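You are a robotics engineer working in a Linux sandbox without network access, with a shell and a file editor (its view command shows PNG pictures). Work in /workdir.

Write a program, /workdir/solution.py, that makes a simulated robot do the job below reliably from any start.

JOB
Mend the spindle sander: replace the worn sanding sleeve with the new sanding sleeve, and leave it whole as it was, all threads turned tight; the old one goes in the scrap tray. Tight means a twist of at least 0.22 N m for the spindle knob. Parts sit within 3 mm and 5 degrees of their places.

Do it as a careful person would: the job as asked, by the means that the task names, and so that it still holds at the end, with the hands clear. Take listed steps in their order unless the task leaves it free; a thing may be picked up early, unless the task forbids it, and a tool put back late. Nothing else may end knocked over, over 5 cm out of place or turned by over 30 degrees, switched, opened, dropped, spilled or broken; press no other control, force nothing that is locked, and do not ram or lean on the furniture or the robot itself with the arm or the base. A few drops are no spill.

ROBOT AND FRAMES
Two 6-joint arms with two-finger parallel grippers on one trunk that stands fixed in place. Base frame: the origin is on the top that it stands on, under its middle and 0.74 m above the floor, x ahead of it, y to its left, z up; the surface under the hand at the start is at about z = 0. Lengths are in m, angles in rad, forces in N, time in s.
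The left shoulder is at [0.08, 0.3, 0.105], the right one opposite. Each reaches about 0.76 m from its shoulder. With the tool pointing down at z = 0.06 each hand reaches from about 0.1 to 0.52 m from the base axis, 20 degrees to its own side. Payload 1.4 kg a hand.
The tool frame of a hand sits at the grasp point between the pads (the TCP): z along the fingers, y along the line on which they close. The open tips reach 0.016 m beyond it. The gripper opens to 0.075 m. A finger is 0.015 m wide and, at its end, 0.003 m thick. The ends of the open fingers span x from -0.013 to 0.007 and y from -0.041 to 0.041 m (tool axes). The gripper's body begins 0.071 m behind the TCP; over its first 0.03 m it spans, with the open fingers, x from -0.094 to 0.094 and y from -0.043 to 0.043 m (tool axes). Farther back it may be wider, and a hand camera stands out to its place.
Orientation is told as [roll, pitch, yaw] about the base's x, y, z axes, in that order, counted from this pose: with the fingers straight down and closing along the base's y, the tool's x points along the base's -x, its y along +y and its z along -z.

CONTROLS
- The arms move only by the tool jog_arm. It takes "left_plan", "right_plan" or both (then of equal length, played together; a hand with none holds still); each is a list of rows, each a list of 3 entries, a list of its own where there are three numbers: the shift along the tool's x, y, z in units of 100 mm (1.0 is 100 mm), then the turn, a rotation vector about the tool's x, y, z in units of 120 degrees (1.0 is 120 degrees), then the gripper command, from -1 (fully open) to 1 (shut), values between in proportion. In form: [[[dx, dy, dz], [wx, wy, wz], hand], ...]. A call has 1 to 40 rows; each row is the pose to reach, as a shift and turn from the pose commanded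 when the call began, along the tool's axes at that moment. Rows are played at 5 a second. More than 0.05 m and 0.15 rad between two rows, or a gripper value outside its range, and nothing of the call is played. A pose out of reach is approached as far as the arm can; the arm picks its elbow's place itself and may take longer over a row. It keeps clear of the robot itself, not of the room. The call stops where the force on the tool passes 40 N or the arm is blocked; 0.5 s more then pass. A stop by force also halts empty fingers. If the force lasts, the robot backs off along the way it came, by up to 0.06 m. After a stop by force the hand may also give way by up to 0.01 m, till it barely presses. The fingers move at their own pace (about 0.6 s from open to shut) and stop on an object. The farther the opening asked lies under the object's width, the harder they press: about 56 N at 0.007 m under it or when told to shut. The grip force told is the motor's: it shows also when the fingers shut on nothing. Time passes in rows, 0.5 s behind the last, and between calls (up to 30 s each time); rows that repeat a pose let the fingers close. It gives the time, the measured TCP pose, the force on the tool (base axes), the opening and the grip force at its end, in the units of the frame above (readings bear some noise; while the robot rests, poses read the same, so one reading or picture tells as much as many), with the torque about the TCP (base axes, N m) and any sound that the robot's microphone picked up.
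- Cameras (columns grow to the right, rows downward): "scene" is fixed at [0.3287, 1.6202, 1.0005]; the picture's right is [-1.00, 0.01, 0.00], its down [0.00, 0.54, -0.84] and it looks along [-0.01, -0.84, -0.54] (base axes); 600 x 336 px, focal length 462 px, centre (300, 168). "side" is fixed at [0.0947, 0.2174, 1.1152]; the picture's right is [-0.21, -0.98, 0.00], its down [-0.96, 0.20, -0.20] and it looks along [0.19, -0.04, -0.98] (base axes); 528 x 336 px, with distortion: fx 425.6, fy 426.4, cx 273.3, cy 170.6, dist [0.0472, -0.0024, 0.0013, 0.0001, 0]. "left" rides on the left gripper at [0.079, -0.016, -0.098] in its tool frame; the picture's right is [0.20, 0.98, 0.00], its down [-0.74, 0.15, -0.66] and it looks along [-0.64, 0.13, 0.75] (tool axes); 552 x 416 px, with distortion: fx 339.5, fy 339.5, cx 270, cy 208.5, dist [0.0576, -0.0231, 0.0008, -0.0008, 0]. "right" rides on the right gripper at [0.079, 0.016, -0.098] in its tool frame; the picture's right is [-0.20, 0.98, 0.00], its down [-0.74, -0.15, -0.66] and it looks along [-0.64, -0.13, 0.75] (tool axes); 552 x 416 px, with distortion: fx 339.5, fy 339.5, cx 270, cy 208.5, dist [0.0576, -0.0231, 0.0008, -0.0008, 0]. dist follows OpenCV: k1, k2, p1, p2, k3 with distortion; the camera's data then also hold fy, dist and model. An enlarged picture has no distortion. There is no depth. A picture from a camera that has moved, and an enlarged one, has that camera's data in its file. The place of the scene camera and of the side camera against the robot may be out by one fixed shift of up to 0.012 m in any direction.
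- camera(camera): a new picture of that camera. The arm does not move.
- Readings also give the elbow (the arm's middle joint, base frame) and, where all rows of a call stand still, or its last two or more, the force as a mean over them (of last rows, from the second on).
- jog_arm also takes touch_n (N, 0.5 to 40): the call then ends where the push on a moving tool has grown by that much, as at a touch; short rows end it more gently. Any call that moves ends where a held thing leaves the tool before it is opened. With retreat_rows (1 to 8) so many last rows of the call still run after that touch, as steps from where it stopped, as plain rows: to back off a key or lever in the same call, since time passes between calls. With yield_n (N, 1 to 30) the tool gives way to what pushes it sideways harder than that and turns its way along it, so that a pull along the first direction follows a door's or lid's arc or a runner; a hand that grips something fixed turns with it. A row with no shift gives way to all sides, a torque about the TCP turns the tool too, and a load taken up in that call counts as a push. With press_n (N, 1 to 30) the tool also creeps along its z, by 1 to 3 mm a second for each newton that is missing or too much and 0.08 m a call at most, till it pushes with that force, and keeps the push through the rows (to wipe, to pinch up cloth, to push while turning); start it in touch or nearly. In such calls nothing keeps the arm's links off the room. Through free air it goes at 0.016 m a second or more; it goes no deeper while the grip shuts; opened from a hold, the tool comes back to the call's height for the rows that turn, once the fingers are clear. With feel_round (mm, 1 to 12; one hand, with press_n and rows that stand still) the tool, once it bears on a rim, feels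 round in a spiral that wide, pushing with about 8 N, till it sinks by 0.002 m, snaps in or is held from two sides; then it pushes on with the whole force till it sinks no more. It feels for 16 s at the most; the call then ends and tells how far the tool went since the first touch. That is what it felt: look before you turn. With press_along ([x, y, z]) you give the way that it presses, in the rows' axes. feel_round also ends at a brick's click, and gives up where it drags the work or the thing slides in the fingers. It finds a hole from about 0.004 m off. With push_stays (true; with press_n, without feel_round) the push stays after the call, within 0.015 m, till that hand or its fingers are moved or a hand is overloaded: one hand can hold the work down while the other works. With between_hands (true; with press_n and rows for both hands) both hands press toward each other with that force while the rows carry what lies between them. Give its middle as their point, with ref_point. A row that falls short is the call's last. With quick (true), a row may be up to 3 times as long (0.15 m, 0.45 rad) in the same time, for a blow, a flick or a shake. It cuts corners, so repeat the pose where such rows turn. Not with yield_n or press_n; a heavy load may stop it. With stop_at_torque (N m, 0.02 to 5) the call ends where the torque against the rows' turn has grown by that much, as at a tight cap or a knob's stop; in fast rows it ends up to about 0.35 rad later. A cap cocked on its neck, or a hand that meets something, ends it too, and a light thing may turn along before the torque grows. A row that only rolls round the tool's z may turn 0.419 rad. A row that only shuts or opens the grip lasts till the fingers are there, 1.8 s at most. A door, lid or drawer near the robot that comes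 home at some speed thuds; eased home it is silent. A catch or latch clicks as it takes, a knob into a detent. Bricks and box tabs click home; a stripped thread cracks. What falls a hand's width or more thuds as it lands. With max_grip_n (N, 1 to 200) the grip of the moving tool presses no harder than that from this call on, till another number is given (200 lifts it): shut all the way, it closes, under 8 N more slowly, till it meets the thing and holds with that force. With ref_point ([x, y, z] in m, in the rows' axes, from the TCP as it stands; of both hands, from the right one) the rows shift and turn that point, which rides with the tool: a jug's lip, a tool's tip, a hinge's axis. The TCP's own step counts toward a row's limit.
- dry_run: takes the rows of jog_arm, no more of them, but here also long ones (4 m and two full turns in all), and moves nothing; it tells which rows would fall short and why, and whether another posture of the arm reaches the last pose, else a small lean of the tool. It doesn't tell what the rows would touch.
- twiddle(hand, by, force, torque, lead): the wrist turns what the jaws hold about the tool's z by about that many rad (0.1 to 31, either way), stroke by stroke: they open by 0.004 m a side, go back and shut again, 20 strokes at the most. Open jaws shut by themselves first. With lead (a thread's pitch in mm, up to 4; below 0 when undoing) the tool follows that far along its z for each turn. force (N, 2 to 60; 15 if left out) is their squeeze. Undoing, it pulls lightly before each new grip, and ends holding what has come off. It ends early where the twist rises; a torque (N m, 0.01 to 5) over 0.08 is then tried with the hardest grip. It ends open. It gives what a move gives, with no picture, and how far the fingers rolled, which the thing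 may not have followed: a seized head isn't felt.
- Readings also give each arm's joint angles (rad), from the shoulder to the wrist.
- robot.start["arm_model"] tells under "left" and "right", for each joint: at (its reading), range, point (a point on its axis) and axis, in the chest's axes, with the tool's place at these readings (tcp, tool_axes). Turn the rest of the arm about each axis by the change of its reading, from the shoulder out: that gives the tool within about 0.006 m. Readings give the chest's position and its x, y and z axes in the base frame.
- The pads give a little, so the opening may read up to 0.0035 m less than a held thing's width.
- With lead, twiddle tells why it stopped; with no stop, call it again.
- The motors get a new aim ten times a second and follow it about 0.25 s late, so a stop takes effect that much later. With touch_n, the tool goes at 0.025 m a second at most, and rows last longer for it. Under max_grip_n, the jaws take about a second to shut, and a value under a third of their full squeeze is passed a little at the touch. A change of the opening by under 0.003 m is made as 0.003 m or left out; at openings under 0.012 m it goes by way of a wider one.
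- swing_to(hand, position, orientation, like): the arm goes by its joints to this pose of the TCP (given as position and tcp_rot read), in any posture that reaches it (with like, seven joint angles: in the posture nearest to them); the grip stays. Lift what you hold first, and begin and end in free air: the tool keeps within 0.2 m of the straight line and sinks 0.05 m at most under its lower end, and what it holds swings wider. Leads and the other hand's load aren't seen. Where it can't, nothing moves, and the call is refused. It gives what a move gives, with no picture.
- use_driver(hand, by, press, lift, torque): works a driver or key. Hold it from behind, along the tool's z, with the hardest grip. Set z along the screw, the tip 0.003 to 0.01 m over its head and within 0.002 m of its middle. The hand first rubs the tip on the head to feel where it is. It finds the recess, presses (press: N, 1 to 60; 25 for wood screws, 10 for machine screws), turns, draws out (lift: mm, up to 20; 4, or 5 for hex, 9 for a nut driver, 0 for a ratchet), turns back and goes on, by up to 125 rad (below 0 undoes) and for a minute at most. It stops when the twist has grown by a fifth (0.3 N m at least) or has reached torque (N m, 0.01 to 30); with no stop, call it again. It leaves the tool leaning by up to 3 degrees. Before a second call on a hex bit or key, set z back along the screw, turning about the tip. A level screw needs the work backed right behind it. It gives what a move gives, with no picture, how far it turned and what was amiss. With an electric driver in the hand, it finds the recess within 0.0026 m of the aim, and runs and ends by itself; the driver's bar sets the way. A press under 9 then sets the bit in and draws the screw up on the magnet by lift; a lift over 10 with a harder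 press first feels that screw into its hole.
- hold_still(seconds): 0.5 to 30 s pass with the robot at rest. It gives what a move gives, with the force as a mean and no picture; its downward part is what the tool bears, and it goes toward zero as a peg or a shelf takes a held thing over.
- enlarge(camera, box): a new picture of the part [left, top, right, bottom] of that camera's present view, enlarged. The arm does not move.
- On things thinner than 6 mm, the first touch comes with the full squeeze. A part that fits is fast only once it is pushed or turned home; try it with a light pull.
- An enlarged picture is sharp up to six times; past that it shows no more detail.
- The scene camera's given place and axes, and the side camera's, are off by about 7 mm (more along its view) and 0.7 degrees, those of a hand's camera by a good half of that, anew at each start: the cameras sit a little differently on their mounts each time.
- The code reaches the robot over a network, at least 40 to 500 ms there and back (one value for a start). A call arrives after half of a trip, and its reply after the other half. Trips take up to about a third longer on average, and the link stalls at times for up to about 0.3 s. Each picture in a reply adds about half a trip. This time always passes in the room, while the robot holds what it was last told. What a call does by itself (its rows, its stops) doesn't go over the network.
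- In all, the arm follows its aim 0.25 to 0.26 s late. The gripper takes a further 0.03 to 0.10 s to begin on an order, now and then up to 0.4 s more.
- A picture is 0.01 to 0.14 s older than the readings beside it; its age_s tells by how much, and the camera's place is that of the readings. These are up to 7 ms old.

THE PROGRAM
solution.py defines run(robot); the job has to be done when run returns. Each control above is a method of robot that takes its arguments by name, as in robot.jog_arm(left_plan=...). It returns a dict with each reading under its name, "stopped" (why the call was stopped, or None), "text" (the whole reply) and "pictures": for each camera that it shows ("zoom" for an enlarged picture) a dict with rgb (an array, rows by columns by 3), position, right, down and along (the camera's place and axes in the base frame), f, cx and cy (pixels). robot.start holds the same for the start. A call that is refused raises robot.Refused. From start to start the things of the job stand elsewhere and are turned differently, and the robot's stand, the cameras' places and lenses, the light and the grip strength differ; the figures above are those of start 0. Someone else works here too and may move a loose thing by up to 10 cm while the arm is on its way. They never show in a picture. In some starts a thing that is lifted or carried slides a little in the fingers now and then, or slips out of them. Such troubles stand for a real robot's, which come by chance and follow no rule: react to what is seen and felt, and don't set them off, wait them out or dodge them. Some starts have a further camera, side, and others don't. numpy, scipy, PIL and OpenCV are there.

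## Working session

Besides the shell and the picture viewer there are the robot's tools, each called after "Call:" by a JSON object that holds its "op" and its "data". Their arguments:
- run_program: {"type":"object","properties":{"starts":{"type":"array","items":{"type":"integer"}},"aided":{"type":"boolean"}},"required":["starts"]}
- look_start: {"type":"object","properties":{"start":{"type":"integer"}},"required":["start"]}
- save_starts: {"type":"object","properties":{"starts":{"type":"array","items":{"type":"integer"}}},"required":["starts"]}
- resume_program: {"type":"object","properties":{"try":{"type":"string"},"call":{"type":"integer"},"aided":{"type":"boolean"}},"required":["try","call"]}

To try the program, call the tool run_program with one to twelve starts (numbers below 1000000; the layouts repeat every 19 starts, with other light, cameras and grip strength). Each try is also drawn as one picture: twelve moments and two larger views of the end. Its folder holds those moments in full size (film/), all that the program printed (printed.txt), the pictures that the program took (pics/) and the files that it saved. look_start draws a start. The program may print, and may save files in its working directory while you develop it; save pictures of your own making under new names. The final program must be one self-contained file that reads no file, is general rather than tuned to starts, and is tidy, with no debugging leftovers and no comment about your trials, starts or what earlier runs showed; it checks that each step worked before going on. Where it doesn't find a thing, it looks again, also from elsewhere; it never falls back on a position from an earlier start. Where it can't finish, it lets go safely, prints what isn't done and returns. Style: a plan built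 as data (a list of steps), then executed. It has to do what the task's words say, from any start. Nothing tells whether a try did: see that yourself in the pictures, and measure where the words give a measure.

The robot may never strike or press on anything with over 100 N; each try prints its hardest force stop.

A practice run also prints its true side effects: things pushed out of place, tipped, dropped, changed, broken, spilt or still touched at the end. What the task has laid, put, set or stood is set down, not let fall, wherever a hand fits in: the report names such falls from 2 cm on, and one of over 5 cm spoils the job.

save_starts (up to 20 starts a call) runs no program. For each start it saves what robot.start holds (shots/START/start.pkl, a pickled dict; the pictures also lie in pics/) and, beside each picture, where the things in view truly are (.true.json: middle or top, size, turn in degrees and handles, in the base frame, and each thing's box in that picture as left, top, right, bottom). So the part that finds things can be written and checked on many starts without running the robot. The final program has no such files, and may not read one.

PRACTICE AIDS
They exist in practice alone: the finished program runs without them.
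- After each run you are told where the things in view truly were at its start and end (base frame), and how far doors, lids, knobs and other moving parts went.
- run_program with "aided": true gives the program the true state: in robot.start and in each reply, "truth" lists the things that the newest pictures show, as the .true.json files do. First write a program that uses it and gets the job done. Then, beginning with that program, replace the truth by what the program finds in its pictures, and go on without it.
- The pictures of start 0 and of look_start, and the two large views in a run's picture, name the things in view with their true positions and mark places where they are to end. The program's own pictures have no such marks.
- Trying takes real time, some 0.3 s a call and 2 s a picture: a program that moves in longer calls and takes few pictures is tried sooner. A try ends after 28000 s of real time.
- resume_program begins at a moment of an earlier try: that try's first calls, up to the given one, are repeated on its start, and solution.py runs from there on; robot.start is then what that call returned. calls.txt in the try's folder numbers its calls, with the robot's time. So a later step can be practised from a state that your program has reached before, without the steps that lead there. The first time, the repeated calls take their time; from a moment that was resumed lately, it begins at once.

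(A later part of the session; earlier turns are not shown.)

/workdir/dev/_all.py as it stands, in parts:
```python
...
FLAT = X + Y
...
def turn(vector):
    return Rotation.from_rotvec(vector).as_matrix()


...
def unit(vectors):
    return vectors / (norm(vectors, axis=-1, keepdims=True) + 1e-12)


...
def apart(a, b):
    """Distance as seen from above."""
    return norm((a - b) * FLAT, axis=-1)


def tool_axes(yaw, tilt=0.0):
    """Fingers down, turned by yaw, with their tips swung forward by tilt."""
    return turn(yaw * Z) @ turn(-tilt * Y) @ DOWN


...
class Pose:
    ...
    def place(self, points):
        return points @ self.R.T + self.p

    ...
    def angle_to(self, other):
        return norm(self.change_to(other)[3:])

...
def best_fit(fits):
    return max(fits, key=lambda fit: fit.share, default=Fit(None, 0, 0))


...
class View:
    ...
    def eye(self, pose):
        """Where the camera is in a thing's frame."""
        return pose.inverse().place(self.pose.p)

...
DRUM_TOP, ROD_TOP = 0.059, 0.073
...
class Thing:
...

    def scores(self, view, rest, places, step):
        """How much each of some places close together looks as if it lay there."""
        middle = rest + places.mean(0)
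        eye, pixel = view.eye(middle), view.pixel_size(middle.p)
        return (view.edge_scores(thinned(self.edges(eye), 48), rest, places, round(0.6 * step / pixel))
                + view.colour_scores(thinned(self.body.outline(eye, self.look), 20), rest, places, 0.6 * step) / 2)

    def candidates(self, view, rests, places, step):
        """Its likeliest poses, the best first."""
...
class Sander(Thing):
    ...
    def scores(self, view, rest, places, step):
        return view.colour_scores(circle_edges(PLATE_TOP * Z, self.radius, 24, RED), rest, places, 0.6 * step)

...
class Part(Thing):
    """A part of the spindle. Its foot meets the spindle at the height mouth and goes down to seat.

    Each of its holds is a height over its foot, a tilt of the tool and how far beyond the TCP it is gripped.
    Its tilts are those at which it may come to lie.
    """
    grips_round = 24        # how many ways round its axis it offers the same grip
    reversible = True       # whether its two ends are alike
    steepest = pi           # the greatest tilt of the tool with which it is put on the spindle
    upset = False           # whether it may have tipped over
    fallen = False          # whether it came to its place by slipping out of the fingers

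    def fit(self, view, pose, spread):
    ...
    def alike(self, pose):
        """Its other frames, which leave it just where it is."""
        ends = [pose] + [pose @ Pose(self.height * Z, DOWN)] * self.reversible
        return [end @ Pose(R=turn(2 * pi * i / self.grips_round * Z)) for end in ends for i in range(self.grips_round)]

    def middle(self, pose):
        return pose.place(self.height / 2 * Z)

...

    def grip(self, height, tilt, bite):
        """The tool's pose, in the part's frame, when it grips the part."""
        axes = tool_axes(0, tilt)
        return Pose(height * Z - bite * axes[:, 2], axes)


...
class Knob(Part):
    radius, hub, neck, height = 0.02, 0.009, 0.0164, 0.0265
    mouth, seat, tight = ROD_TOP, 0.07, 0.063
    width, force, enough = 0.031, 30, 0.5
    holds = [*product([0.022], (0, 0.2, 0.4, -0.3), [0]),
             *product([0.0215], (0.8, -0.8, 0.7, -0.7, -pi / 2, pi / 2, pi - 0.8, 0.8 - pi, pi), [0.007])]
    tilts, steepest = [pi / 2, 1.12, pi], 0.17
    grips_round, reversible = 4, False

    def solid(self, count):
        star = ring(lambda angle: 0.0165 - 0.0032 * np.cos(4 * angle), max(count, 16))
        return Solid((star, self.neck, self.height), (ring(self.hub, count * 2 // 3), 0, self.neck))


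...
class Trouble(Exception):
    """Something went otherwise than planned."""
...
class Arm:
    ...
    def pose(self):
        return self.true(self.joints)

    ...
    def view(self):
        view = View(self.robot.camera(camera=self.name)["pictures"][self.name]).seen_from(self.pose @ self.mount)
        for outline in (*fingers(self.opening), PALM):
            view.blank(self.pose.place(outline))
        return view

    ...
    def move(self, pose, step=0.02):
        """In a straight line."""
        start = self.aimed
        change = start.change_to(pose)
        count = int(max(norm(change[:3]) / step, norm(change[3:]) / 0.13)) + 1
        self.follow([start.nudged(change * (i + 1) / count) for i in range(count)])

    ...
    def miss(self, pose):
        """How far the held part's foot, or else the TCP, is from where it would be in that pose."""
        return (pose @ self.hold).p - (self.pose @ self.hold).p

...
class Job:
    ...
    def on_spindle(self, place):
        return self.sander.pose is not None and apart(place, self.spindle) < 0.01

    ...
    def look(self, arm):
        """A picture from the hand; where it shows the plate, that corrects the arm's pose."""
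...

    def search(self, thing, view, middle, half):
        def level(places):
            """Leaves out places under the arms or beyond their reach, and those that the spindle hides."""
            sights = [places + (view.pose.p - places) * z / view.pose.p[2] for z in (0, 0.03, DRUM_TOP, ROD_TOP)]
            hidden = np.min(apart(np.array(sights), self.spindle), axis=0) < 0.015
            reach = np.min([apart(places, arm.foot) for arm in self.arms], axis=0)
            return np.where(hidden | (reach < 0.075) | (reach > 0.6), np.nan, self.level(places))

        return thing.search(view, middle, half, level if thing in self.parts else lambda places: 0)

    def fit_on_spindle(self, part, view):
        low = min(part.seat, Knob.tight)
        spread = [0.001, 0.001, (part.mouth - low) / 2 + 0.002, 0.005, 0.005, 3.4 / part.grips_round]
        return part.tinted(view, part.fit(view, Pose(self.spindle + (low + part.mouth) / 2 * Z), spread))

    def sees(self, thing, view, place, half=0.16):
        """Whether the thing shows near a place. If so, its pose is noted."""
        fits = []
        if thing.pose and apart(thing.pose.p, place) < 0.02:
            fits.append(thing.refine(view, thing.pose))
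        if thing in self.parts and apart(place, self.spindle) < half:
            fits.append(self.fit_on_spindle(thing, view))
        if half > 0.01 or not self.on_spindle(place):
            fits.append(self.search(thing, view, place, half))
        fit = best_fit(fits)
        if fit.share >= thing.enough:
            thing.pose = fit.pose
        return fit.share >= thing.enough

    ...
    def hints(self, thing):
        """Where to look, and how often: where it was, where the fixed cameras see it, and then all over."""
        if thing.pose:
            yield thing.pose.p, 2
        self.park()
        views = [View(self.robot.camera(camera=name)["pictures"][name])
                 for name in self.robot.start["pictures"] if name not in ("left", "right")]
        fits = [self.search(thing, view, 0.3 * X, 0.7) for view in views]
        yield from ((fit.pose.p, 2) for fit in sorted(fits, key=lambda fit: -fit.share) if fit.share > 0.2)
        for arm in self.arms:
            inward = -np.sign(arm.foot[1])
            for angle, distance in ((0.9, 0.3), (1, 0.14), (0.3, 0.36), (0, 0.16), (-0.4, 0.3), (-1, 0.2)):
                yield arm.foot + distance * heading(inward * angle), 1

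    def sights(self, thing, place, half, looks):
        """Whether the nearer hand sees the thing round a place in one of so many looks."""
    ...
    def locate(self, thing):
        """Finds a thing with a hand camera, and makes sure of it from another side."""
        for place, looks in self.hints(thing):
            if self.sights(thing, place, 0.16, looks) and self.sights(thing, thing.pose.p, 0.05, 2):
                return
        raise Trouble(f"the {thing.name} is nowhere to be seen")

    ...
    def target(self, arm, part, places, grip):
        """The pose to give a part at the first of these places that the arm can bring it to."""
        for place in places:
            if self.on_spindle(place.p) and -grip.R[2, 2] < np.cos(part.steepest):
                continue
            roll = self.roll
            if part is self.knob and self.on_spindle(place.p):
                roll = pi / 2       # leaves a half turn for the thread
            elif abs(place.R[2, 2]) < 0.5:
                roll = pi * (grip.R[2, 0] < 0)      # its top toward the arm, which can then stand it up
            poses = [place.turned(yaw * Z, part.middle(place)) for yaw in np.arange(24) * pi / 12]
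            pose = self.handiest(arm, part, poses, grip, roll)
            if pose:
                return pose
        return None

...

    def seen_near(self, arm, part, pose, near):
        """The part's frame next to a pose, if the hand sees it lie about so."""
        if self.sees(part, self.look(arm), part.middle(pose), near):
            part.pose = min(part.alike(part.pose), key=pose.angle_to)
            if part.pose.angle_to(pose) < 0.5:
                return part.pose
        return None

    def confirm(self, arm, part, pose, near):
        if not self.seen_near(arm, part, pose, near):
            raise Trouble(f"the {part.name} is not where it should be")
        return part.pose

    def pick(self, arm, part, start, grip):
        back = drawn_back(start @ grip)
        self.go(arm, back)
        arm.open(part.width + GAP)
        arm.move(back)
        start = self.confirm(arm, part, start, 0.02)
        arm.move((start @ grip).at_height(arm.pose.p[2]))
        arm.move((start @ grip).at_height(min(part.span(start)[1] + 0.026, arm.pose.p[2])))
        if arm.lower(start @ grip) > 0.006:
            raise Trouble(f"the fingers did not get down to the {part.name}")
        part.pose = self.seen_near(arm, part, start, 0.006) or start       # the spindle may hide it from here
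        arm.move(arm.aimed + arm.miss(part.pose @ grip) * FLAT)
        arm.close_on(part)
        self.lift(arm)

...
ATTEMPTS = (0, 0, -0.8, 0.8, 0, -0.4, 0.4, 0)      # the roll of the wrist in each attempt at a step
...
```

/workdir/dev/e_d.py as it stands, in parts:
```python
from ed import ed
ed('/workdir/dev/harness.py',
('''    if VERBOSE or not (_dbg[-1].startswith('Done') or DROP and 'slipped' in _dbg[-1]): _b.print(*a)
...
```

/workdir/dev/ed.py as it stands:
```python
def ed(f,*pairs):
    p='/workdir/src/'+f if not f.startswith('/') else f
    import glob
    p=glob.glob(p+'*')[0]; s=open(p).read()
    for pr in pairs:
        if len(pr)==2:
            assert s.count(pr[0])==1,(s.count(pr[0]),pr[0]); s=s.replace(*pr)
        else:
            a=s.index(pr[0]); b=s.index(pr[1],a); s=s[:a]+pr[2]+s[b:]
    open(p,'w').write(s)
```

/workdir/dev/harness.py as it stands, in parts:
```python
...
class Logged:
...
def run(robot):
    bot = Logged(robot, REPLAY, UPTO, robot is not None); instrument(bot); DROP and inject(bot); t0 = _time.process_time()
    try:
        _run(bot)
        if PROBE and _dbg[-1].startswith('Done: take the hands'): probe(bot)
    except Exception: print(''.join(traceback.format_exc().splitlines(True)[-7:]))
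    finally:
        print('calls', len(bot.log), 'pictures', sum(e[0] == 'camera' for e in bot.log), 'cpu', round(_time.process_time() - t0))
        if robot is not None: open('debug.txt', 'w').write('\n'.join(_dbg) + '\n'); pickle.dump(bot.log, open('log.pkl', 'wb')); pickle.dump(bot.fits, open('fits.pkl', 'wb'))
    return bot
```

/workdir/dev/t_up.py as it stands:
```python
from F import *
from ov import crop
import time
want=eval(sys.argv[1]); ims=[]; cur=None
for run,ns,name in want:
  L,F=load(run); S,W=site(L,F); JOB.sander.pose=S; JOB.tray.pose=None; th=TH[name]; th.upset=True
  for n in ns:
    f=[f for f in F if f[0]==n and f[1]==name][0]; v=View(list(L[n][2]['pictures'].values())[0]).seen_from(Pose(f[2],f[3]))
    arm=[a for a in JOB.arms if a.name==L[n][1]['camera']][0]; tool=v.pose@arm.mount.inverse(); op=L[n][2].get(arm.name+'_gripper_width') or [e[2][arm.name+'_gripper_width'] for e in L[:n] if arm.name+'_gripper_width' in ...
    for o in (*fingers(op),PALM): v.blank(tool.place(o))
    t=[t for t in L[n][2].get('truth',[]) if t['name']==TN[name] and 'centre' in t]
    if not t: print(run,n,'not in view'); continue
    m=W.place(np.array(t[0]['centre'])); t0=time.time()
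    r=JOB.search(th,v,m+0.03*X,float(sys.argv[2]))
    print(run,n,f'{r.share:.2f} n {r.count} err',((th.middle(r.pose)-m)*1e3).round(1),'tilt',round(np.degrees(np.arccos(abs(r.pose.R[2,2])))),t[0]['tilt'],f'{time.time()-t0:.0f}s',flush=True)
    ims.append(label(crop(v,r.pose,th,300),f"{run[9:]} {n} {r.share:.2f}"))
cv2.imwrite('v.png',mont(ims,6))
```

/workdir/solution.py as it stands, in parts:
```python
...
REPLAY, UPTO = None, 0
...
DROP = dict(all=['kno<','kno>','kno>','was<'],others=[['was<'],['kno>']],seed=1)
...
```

```bash
cd /workdir/dev && cat > e_f.py <<'EOF'
from ed import ed
ed('p5',
('''    def search(self, thing, view, middle, half):''','''    def fit_on_spindle''',
'''    def sight_gap(self, eye, places):
        """How near to the spindle's axis the lines of sight to these places pass."""
        shares = [np.maximum(z - places[..., 2:], 0) / (eye - places)[..., 2:] for z in (0, 0.035, DRUM_TOP, ROD_TOP)]
        return apart(places + np.array(shares) * (eye - places), self.spindle).min(0)

    def search(self, thing, view, middle, half):
        def level(places):
            """Leaves out places under the arms or beyond their reach, and those that the spindle hides."""
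            heights = self.level(places)
            hidden = self.sight_gap(view.pose.p, places + heights[:, None] * Z) < 0.015
            reach = np.min([apart(places, arm.foot) for arm in self.arms], axis=0)
            return np.where(hidden | (reach < 0.075) | (reach > 0.6), np.nan, heights)

        return thing.search(view, middle, half, level if thing in self.parts else lambda places: 0)

'''),
('''        if half > 0.01 or not self.on_spindle(place):
            fits.append(self.search(thing, view, place, half))
''','''        if best_fit(fits).share < 0.7 and (half > 0.01 or not self.on_spindle(place)):
            fits.append(self.search(thing, view, place, half))
'''),
('''            yield thing.pose.p, 2
''','''            yield thing.pose.p, 5
'''),
('''self.sights(thing, thing.pose.p, 0.05, 2)''','''self.sights(thing, thing.pose.p, 0.05, 3)'''),
('''    def seen_near(self, arm, part, pose, near):''','''    def pick(self''',
'''    def confirm(self, arm, part, pose, near):
        """The part's frame nearest to a pose, as the hand sees it now."""
        if self.sees(part, self.look(arm), part.middle(pose), near):
            part.pose = min(part.alike(part.pose), key=pose.angle_to)
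            if part.pose.angle_to(pose) < 0.5:
                return part.pose
        raise Trouble(f"the {part.name} is not where it should be")

'''),
('''        part.pose = self.seen_near(arm, part, start, 0.006) or start       # the spindle may hide it from here
        arm.move(arm.aimed + arm.miss(part.pose @ grip) * FLAT)
''','''        if self.on_spindle(start.p) or self.sight_gap((arm.pose @ arm.mount).p, part.middle(start)) > 0.03:
            start = self.confirm(arm, part, start, 0.006)
        arm.move(arm.aimed + arm.miss(start @ grip) * FLAT)
'''),
('''                roll = pi * (grip.R[2, 0] < 0)      # its top toward the arm, which can then stand it up
''','''                roll = pi * (grip.R[2, 0] < 0)      # its top toward the arm, which can then stand it up
            elif place.R[2, 2] < 0:
                roll = 0.33         # lets the arm take it from the side and lay it over
'''),
)
ed('p3',
('''    def scores(self, view, rest, places, step):
        """Not where it would be seen edge on, as it then looks like any straight line."""
        return super().scores(view, rest, places, step) * (abs(unit(view.pose.p - places) @ rest.R[:, 2]) > 0.5)
''','''    def scores(self, view, rest, places, step):
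        """Not where it would be seen edge on, as it then looks like any straight line."""
        return super().scores(view, rest, places, step) * (abs(unit(view.pose.p - places) @ rest.R[:, 2]) > 0.35)

    def refine(self, view, pose):
        fit = super().refine(view, pose)
        return fit if abs(unit(view.eye(fit.pose))[2]) > 0.3 else fit._replace(share=0)
'''),
('''    def grip(self, height, tilt, bite):
        """The tool's pose, in the part's frame, when it grips the part."""
        axes = tool_axes(0, tilt)
''','''    def grip(self, height, tilt, bite, roll=0):
        """The tool's pose, in the part's frame, when it grips the part."""
        axes = tool_axes(0, tilt) @ turn(roll * Z)
'''),
('''pi - 0.8, 0.8 - pi, pi), [0.007])]
''','''pi - 0.8, 0.8 - pi, pi), [0.007]),
             *product([height / 2], [pi / 2], [0.004], (pi / 2, -pi / 2))]
'''),
('''a tilt of the tool and how far beyond the TCP it is gripped.
    Its tilts''','''a tilt of the tool, how far beyond the TCP it is gripped
    and perhaps a roll of the tool. Its tilts'''),
)
ed('/workdir/dev/harness.py',('''    bot = Logged(robot, REPLAY, UPTO''','''    global ATTEMPTS
    if DROP: ATTEMPTS = ATTEMPTS[:DROP.get('attempts', 8)]
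    bot = Logged(robot, REPLAY, UPTO'''))
EOF
python3 e_f.py; export OPENBLAS_NUM_THREADS=1; sed -i "s/tool=v.pose@arm.mount.inverse()/tool=v.pose@arm.mount.inverse()/" t_up.py;  python3 t_up.py "[('035_start109',[208,211,217,220,223,230,257,260,272],'washer'),('031_start26',[189,192,213],'washer'),('031_start17',[331,334,374,384],'washer')]" 0.16
```

```text
035_start109 208 0.38 n 25 err [-42.2  91.1 -21.5] tilt 0 83 19s
035_start109 211 0.40 n 26 err [-42.7 -53.1  -3.7] tilt 49 83 20s
035_start109 217 0.37 n 22 err [-24.2  89.5 -20.7] tilt 0 83 20s
035_start109 220 0.37 n 16 err [ 18.6 -39.4  -6.7] tilt 36 83 18s
035_start109 223 0.43 n 20 err [  33.7 -101.8  -17.3] tilt 12 83 18s
035_start109 230 0.63 n 42 err [ 12.3 -22.2 -15.2] tilt 6 83 19s
035_start109 257 0.41 n 15 err [-32.9  80.3 -16.2] tilt 14 83 22s
035_start109 260 0.74 n 52 err [-1.3 -2.4  2.1] tilt 83 83 17s
035_start109 272 0.47 n 30 err [-42.8 -51.1   2.1] tilt 66 83 20s
031_start26 189 0.79 n 63 err [ 0.1  0.3 -0.5] tilt 81 81 20s
031_start26 192 0.45 n 34 err [ 65.   15.  -20.4] tilt 0 81 18s
031_start26 213 0.35 n 20 err [43.2 24.  -4.8] tilt 29 81 16s
031_start17 331 0.72 n 62 err [ 1.   0.  -0.7] tilt 0 0 15s
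031_start17 334 0.88 n 72 err [ 0.4 -0.4  0.2] tilt 0 0 15s
031_start17 374 0.78 n 73 err [-1.1  0.9  0.9] tilt 9 10 16s
031_start17 384 0.80 n 47 err [ 2.7  3.  -5.5] tilt 0 10 15s
```

View /workdir/dev/v.png

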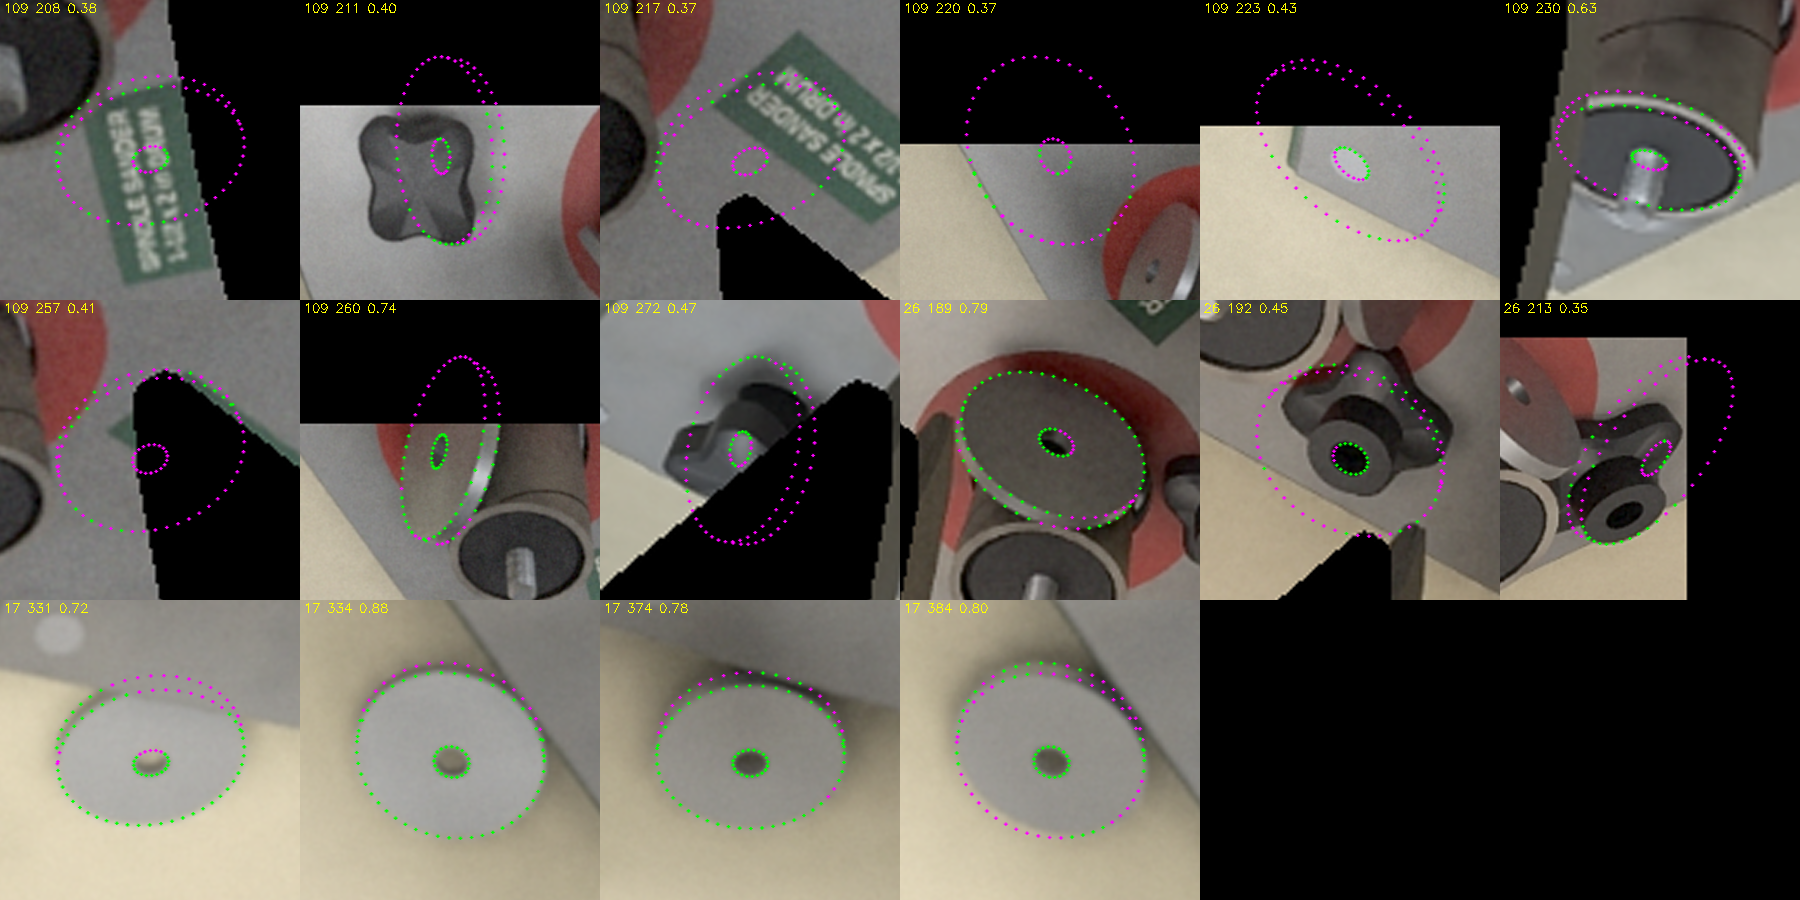

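View /workdir/dev/v_washer.png

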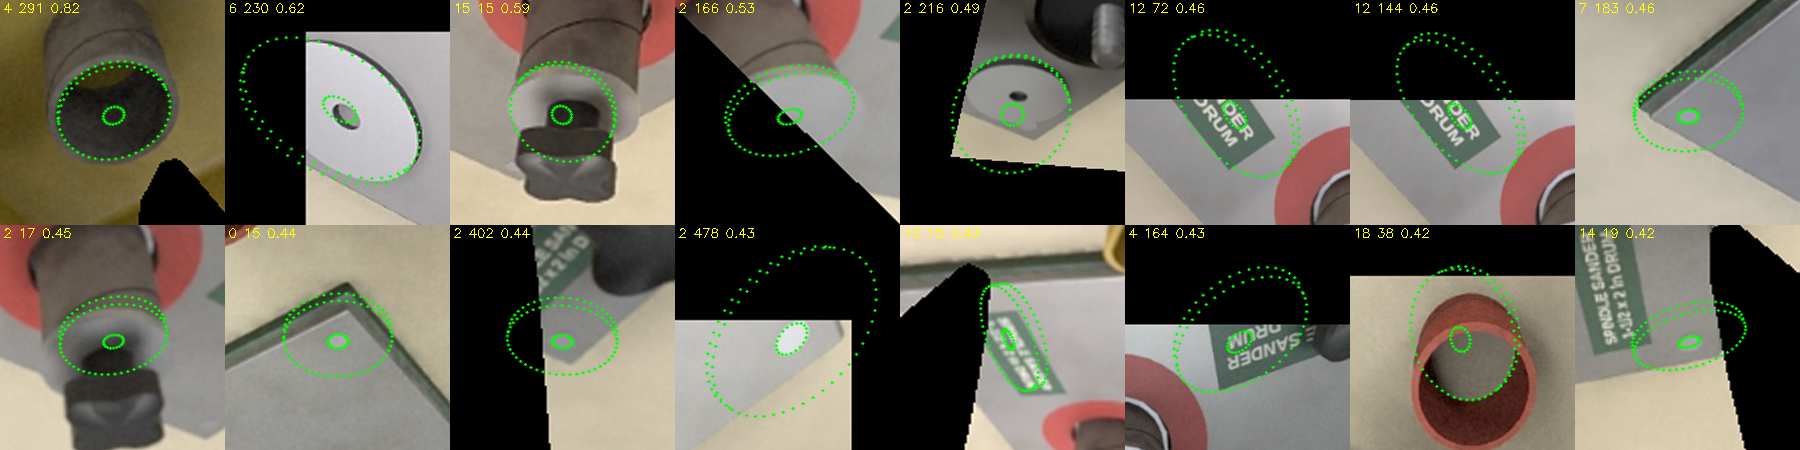

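```bash
cd /workdir; cat mk.sh; wc -l src/*; cat src/p1_geometry.py src/p2_vision.py
```

```text
#!/bin/bash
# usage: mk.sh [final | REPLAY UPTO]
cd /workdir
if [ "$1" = final ]; then cat src/p*.py > solution.py; exit; fi
cat src/p*.py dev/harness.py > solution.py
if [ -n "$1" ]; then echo "REPLAY, UPTO = '$1', $2" >> solution.py; else echo "REPLAY, UPTO = None, 0" >> solution.py; fi
echo "NOSIDE, VERBOSE, PROBE = ${NOSIDE:-False}, ${VERBOSE:-False}, ${PROBE:-False}" >> solution.py
echo "DROP = ${DROP:-None}" >> solution.py
echo "STOP = \"${STOP}\"" >> solution.py
  124 src/p1_geometry.py
  227 src/p2_vision.py
  241 src/p3_things.py
  281 src/p4_arm.py
  492 src/p5_job.py
   45 src/p6_plan.py
 1410 total
"""Mend the spindle sander: swap the worn sanding sleeve for the new one.

The fixed cameras give the rough layout. The sander's plate, seen by the hand cameras, is the
reference for all fine work, and it is also the place where parts are parked and handed over.
"""
import copy
from collections import namedtuple
from itertools import islice, product

import cv2
import numpy as np
from numpy import pi
from numpy.linalg import norm
from scipy.optimize import lsq_linear
from scipy.spatial.transform import Rotation

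# ------------------------------------------------------------------------------ geometry

X, Y, Z = np.eye(3)
FLAT = X + Y
DOWN = np.diag([-1.0, 1.0, -1.0])


def turn(vector):
    return Rotation.from_rotvec(vector).as_matrix()


def turn_of(matrix):
    return Rotation.from_matrix(matrix).as_rotvec()


def squared_up(matrix):
    u, _, v = np.linalg.svd(matrix)
    return u @ v


def unit(vectors):
    return vectors / (norm(vectors, axis=-1, keepdims=True) + 1e-12)


def dot(a, b):
    return np.sum(a * b, axis=-1)


def wrap(angle, period=2 * pi):
    return (angle + period / 2) % period - period / 2


def bearing(vector):
    return np.arctan2(vector[1], vector[0])


def heading(angle):
    return np.array([np.cos(angle), np.sin(angle), 0])


def apart(a, b):
    """Distance as seen from above."""
    return norm((a - b) * FLAT, axis=-1)


def tool_axes(yaw, tilt=0.0):
    """Fingers down, turned by yaw, with their tips swung forward by tilt."""
    return turn(yaw * Z) @ turn(-tilt * Y) @ DOWN


def grid(halves, step):
    """Points that fill a box round the origin."""
    spans = [np.arange(-(half // step), half // step + 1) * step for half in halves]
    return np.stack(np.meshgrid(*spans), -1).reshape(-1, 3)


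class Pose:
    def __init__(self, p=(0, 0, 0), R=np.eye(3)):
        self.p, self.R = np.array(p, float), R

    def __matmul__(self, other):
        return Pose(self.place(other.p), self.R @ other.R)

    def __add__(self, shift):
        return Pose(self.p + shift, self.R)

    def inverse(self):
        return Pose(-self.p @ self.R, self.R.T)

    def place(self, points):
        return points @ self.R.T + self.p

    def turned(self, vector, pivot):
        R = turn(vector)
        return Pose(pivot + R @ (self.p - pivot), R @ self.R)

    def nudged(self, change, pivot=None):
        return self.turned(change[3:], self.p if pivot is None else pivot) + change[:3]

    def change_to(self, other):
        return np.r_[other.p - self.p, turn_of(other.R @ self.R.T)]

    def angle_to(self, other):
        return norm(self.change_to(other)[3:])

    def at_height(self, z):
        return Pose(self.p * FLAT + z * Z, self.R)

    def upright(self):
        return Pose(self.p, turn(bearing(self.R[:, 0]) * Z))


def swept(pose, angle, step=pi / 12):
    """The pose turned about the z axis, in small steps up to that angle."""
    return [Pose(R=turn(yaw * Z)) @ pose for yaw in np.arange(0, angle - 0.01, step)]


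def robust_fit(misses, x, spread, noise, outlier=1):
    """A few Gauss-Newton steps that keep x near its spread and ignore misses of many times the noise."""
    for _ in range(3):
        r = misses(x)
        J = np.stack([(misses(x + 1e-4 * step) - r) / 1e-4 for step in np.diag(spread)], 1)
        weight = 1 / (1 + (r / noise / outlier) ** 2) ** 2 / noise ** 2
        normal = J.T @ (J * weight[:, None]) + np.eye(len(x))
        x = x - spread * np.linalg.solve(normal, J.T @ (weight * r) + x / spread)
    return x


# ------------------------------------------------------------------------------ pictures

# How an edge shows: weights of red, green and blue (inside less outside), and of any change.
RED = np.array([1, -1, 0, 0.0])
YELLOW = np.array([0.5, 0.5, -1, 0])
GREY = np.array([-1, 0, 1, 0.0])
GREEN = np.array([-1, 0.5, 0, 0])
LIGHT = np.array([1, 1, 1, 0]) / 3
ANY = np.array([0, 0, 0, 0.58])

Edges = namedtuple("Edges", "points along outward look")
Fit = namedtuple("Fit", "pose count share")


def joined(groups):
    return Edges(*map(np.concatenate, zip(*groups)))


def chosen(edges, which):
    return Edges(*(column[which] for column in edges))


def thinned(edges, count):
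    return chosen(edges, slice(None, None, len(edges.points) // count + 1))


def best_fit(fits):
    return max(fits, key=lambda fit: fit.share, default=Fit(None, 0, 0))


def contrast(change, look):
    return dot(change, look[..., :3]) + look[..., 3] * norm(change, axis=-1)


def mean_seen(table):
    """The mean of each row's known values; a row with few of them counts for less."""
    return np.nansum(table, 1) / np.maximum(np.isfinite(table).sum(1), 0.6 * table.shape[1] + 1e-9)


class View:
    """A picture with its camera. Pixels that show nothing of use are NaN."""

    def __init__(self, picture):
        self.image = picture["rgb"].astype(np.float32)
        axes = np.c_[picture["right"], picture["down"], picture["along"]]
        self.pose = Pose(picture["position"], squared_up(axes))
        self.focal = np.array([picture["f"], picture.get("fy", picture["f"])])
        self.centre = np.array([picture["cx"], picture["cy"]]) - 0.5
        self.distortion = np.array(picture.get("dist", np.zeros(5)), float)
        self.size = np.array(self.image.shape[1::-1])
        self.light = np.log(np.median(self.image[::4, ::4, 1]) + 8)
        self.maps = {}

    def seen_from(self, pose):
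        view = copy.copy(self)
        view.pose = pose
        return view

    def pixels(self, points):
        d = (points - self.pose.p) @ self.pose.R
        x, y = (np.clip(d[..., i] / np.maximum(d[..., 2], 1e-3), -1.6, 1.6) for i in (0, 1))
        k1, k2, p1, p2, k3 = self.distortion
        r = np.minimum(x * x + y * y, 1.5)
        u = x * k + 2 * p1 * x * y + p2 * (r + 2 * x * x)
        v = y * k + 2 * p2 * x * y + p1 * (r + 2 * y * y)
        return np.stack([u, v], -1) * self.focal + self.centre

    def colours(self, pixels):
        """Interpolated colours at a table (rows, columns, 2) of pixels."""
        return cv2.remap(self.image, pixels.astype(np.float32), None, cv2.INTER_LINEAR,
                         borderMode=cv2.BORDER_CONSTANT, borderValue=(np.nan,) * 3)

    def tones(self, points):
        """Logarithms of the colours at any number of points, which exposure only shifts."""
        pixels = self.pixels(points).reshape(-1, 2)
        table = np.resize(pixels, (len(pixels) // 1000 + 1, 1000, 2))
        colours = self.colours(table).reshape(-1, 3)[:len(pixels)]
        return np.log(colours + 8).reshape(points.shape)

    def blank(self, points):
        """Hides what lies within the hull of these points."""
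        hull = cv2.convexHull(np.round(self.pixels(points)).astype(np.int32))
        cv2.fillConvexPoly(self.image, hull, (np.nan,) * 3)
        cv2.polylines(self.image, [hull], True, (np.nan,) * 3, 5)

    def eye(self, pose):
        """Where the camera is in a thing's frame."""
        return pose.inverse().place(self.pose.p)

    def pixel_size(self, point):
        return norm(point - self.pose.p) / self.focal[0]

    def ridges(self, slack):
        """For eight directions, how clearly a sharp edge runs that way within so many pixels, from 0 to 1."""
        if not self.maps:
            dy, dx = np.nan_to_num(np.gradient(cv2.GaussianBlur(self.image, (5, 5), 1.0), axis=(0, 1)))
            slopes = [norm(dy * c - dx * s, axis=2) for c, s, _ in ring(1.0, 16)[:8].astype(np.float32)]
            grain = np.median(slopes[0][slopes[0] > 0])
            self.maps["sharp"] = [np.clip((slope - cv2.GaussianBlur(slope, (0, 0), 2.5)) / grain - 0.3, 0, 1)
                                  * np.clip(2 - 4 * slopes[i - 4] / (slope + 1e-6), 0, 1)
                                  for i, slope in enumerate(slopes)]
        if slack not in self.maps:
            disc = cv2.getStructuringElement(cv2.MORPH_ELLIPSE, (2 * slack + 1,) * 2)
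            maps = [cv2.dilate(sharp, disc) + 0 * self.image[..., 0] for sharp in self.maps["sharp"]]
            self.maps[slack] = np.pad(maps, ((0, 0), (1, 1), (1, 1)), constant_values=np.nan)
        return self.maps[slack]

    def edge_scores(self, edges, pose, shifts, slack=1):
        """How well sharp edges of the picture follow a model's, for each of many shifts of the model."""
        points = pose.place(edges.points) + shifts[:, None]
        at = self.pixels(points)
        along = self.pixels(points + 1e-4 * edges.along @ pose.R.T) - at
        column, row = np.clip(np.rint(at) + 1, 0, self.size + 1).astype(int).T
        return mean_seen(self.ridges(slack)[np.rint(bearing(along.T) * 8 / pi).astype(int) % 8, row, column].T)

    def colour_scores(self, edges, pose, shifts, band):
        """How well the colours on the two sides of an outline suit it, for each of many shifts."""
        inside, outside = (self.tones(pose.place(edges.points + side * edges.outward) + shifts[:, None])
                           for side in (-band, band))
        return mean_seen(np.clip(contrast(inside - outside, edges.look), -0.5, 1))

    def find_edges(self, pose, edges, reach):
        """Looks across each edge: where it is, its normal and whether it was found."""
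        at = self.pixels(pose.place(edges.points))
        along = unit(self.pixels(pose.place(edges.points + 1e-4 * edges.along)) - at)
        normal = along[:, ::-1] * [-1, 1]
        outward = self.pixels(pose.place(edges.points + 1e-4 * edges.outward)) - at
        normal *= np.sign(dot(normal, outward))[:, None]
        offsets = np.arange(-reach - 2, reach + 2.01, 0.5)
        line = at[:, None] + offsets[:, None] * normal[:, None]
        profile = sum(self.colours(line + side * along[:, None]) for side in (-1, 0, 1)) / 3
        step = contrast(profile[:, :-4] - profile[:, 4:], edges.look[:, None])
        offsets, rows = offsets[2:-2], np.arange(len(at))
        visible = np.isfinite(step[:, len(offsets) // 2])
        step = np.nan_to_num(step)
        best = np.argmax((step * np.exp(-0.5 * (offsets / reach) ** 2))[:, 1:-1], 1) + 1
        for _ in range(2):
            best += (step[rows, best + 1] > step[rows, best]) * 1 - (step[rows, best - 1] > step[rows, best])
            best = np.clip(best, 1, len(offsets) - 2)
        before, peak, after = (step[rows, best + i] for i in (-1, 0, 1))
        bend = np.minimum(before - 2 * peak + after, -1e-6)
        offset = offsets[best] + 0.25 * np.clip((before - after) / bend, -1, 1)
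        found = visible & (peak > 4) & (peak >= before) & (peak >= after)
        return at + offset[:, None] * normal, normal, found

    def snap(self, model, pose, spread, reaches, pivot=None):
        """Moves a model, whose edges depend on the eye's place, onto the picture's edges."""
        change = np.zeros(6)
        for reach in reaches:
            now = pose.nudged(change, pivot)
            edges = model(self.eye(now))
            at, normal, found = self.find_edges(now, edges, reach)
            at, normal, points = at[found], normal[found], edges.points[found]

            def misses(x):
                return dot(self.pixels(pose.nudged(x, pivot).place(points)) - at, normal)

            change = robust_fit(misses, change, np.array(spread), reach / 3)
        count, pose = int(np.sum(abs(misses(change)) < reaches[-1] / 3.5)), pose.nudged(change, pivot)
        return Fit(pose, count, self.edge_scores(edges, pose, np.zeros((1, 3)))[0])


# ------------------------------------------------------------------------------ shapes

def ring(radius, count, z=0.0):
    """Points round the z axis; the radius may be a function of the angle."""
    angle = np.arange(count) * 2 * pi / count
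    radius = radius(angle) if callable(radius) else radius
    return np.c_[radius * np.cos(angle), radius * np.sin(angle), np.full(count, z)]


def oblong(half, count):
    """A rectangle with rounded corners."""
    return ring(lambda angle: norm([np.cos(angle) / half[0], np.sin(angle) / half[1]], 20, 0) ** -1, count)


def circle_edges(centre, radius, count, look):
    outward = ring(1.0, count)
    return Edges(centre + radius * outward, np.cross(Z, outward), outward, np.tile(look, (count, 1)))


def line_edges(a, b, outward, count, look):
    a, b = np.array(a), np.array(b)
    points = np.linspace(a, b, count + 2)[1:-1]
    return Edges(points, *(np.tile(v, (count, 1)) for v in (unit(b - a), outward, look)))


class Solid:
    """Upright prisms, each (outline, bottom, top), as edge points between two faces."""

    def __init__(self, *prisms):
        rows = []
        for outline, bottom, top in prisms:
            ahead = unit(np.roll(outline, -1, 0) - outline)
            behind = np.roll(ahead, 1, 0)
            along, up = unit(ahead + behind), np.tile(Z, (len(outline), 1))
            side = np.cross(along, Z)
            rows += [(outline + top * Z, along, side, up), (outline + bottom * Z, along, side, -up)]
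            levels = int(np.clip((top - bottom) / np.median(norm(np.diff(outline, axis=0), axis=1)), 1, 12))
            for z in bottom + (np.arange(levels) + 0.5) / levels * (top - bottom):
                rows.append((outline + z * Z, up, np.cross(ahead, Z), np.cross(behind, Z)))
        self.prisms = prisms
        self.points, self.along, *self.faces = map(np.concatenate, zip(*rows))
        self.outward = unit(sum(self.faces))

    def contains(self, points):
        inside = np.zeros(points.shape[:-1], bool)
        angle = np.arctan2(points[..., 1], points[..., 0])
        for outline, bottom, top in self.prisms:
            radius = np.interp(angle, bearing(outline.T), norm(outline, axis=1), period=2 * pi)
            inside |= (apart(points, 0) < radius) & (bottom < points[..., 2]) & (points[..., 2] < top)
        return inside

    def outline(self, eye, look):
        """The edges that stand against the background."""
        edges = Edges(self.points, self.along, self.outward, np.tile(look, (len(self.points), 1)))
        first, second = (dot(face, eye - self.points) > 0 for face in self.faces)
        edges = chosen(edges, first != second)
        sight = unit(eye - edges.points)
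        across = unit(np.cross(edges.along, sight))
        across *= np.sign(dot(across, edges.outward))[:, None]
        steps = np.linspace(-0.04, 0.04, 41)[:, None, None]
        covered = self.contains(edges.points + 0.0006 * across + steps * sight).any(0)
        return chosen(edges._replace(outward=across), ~covered)
```

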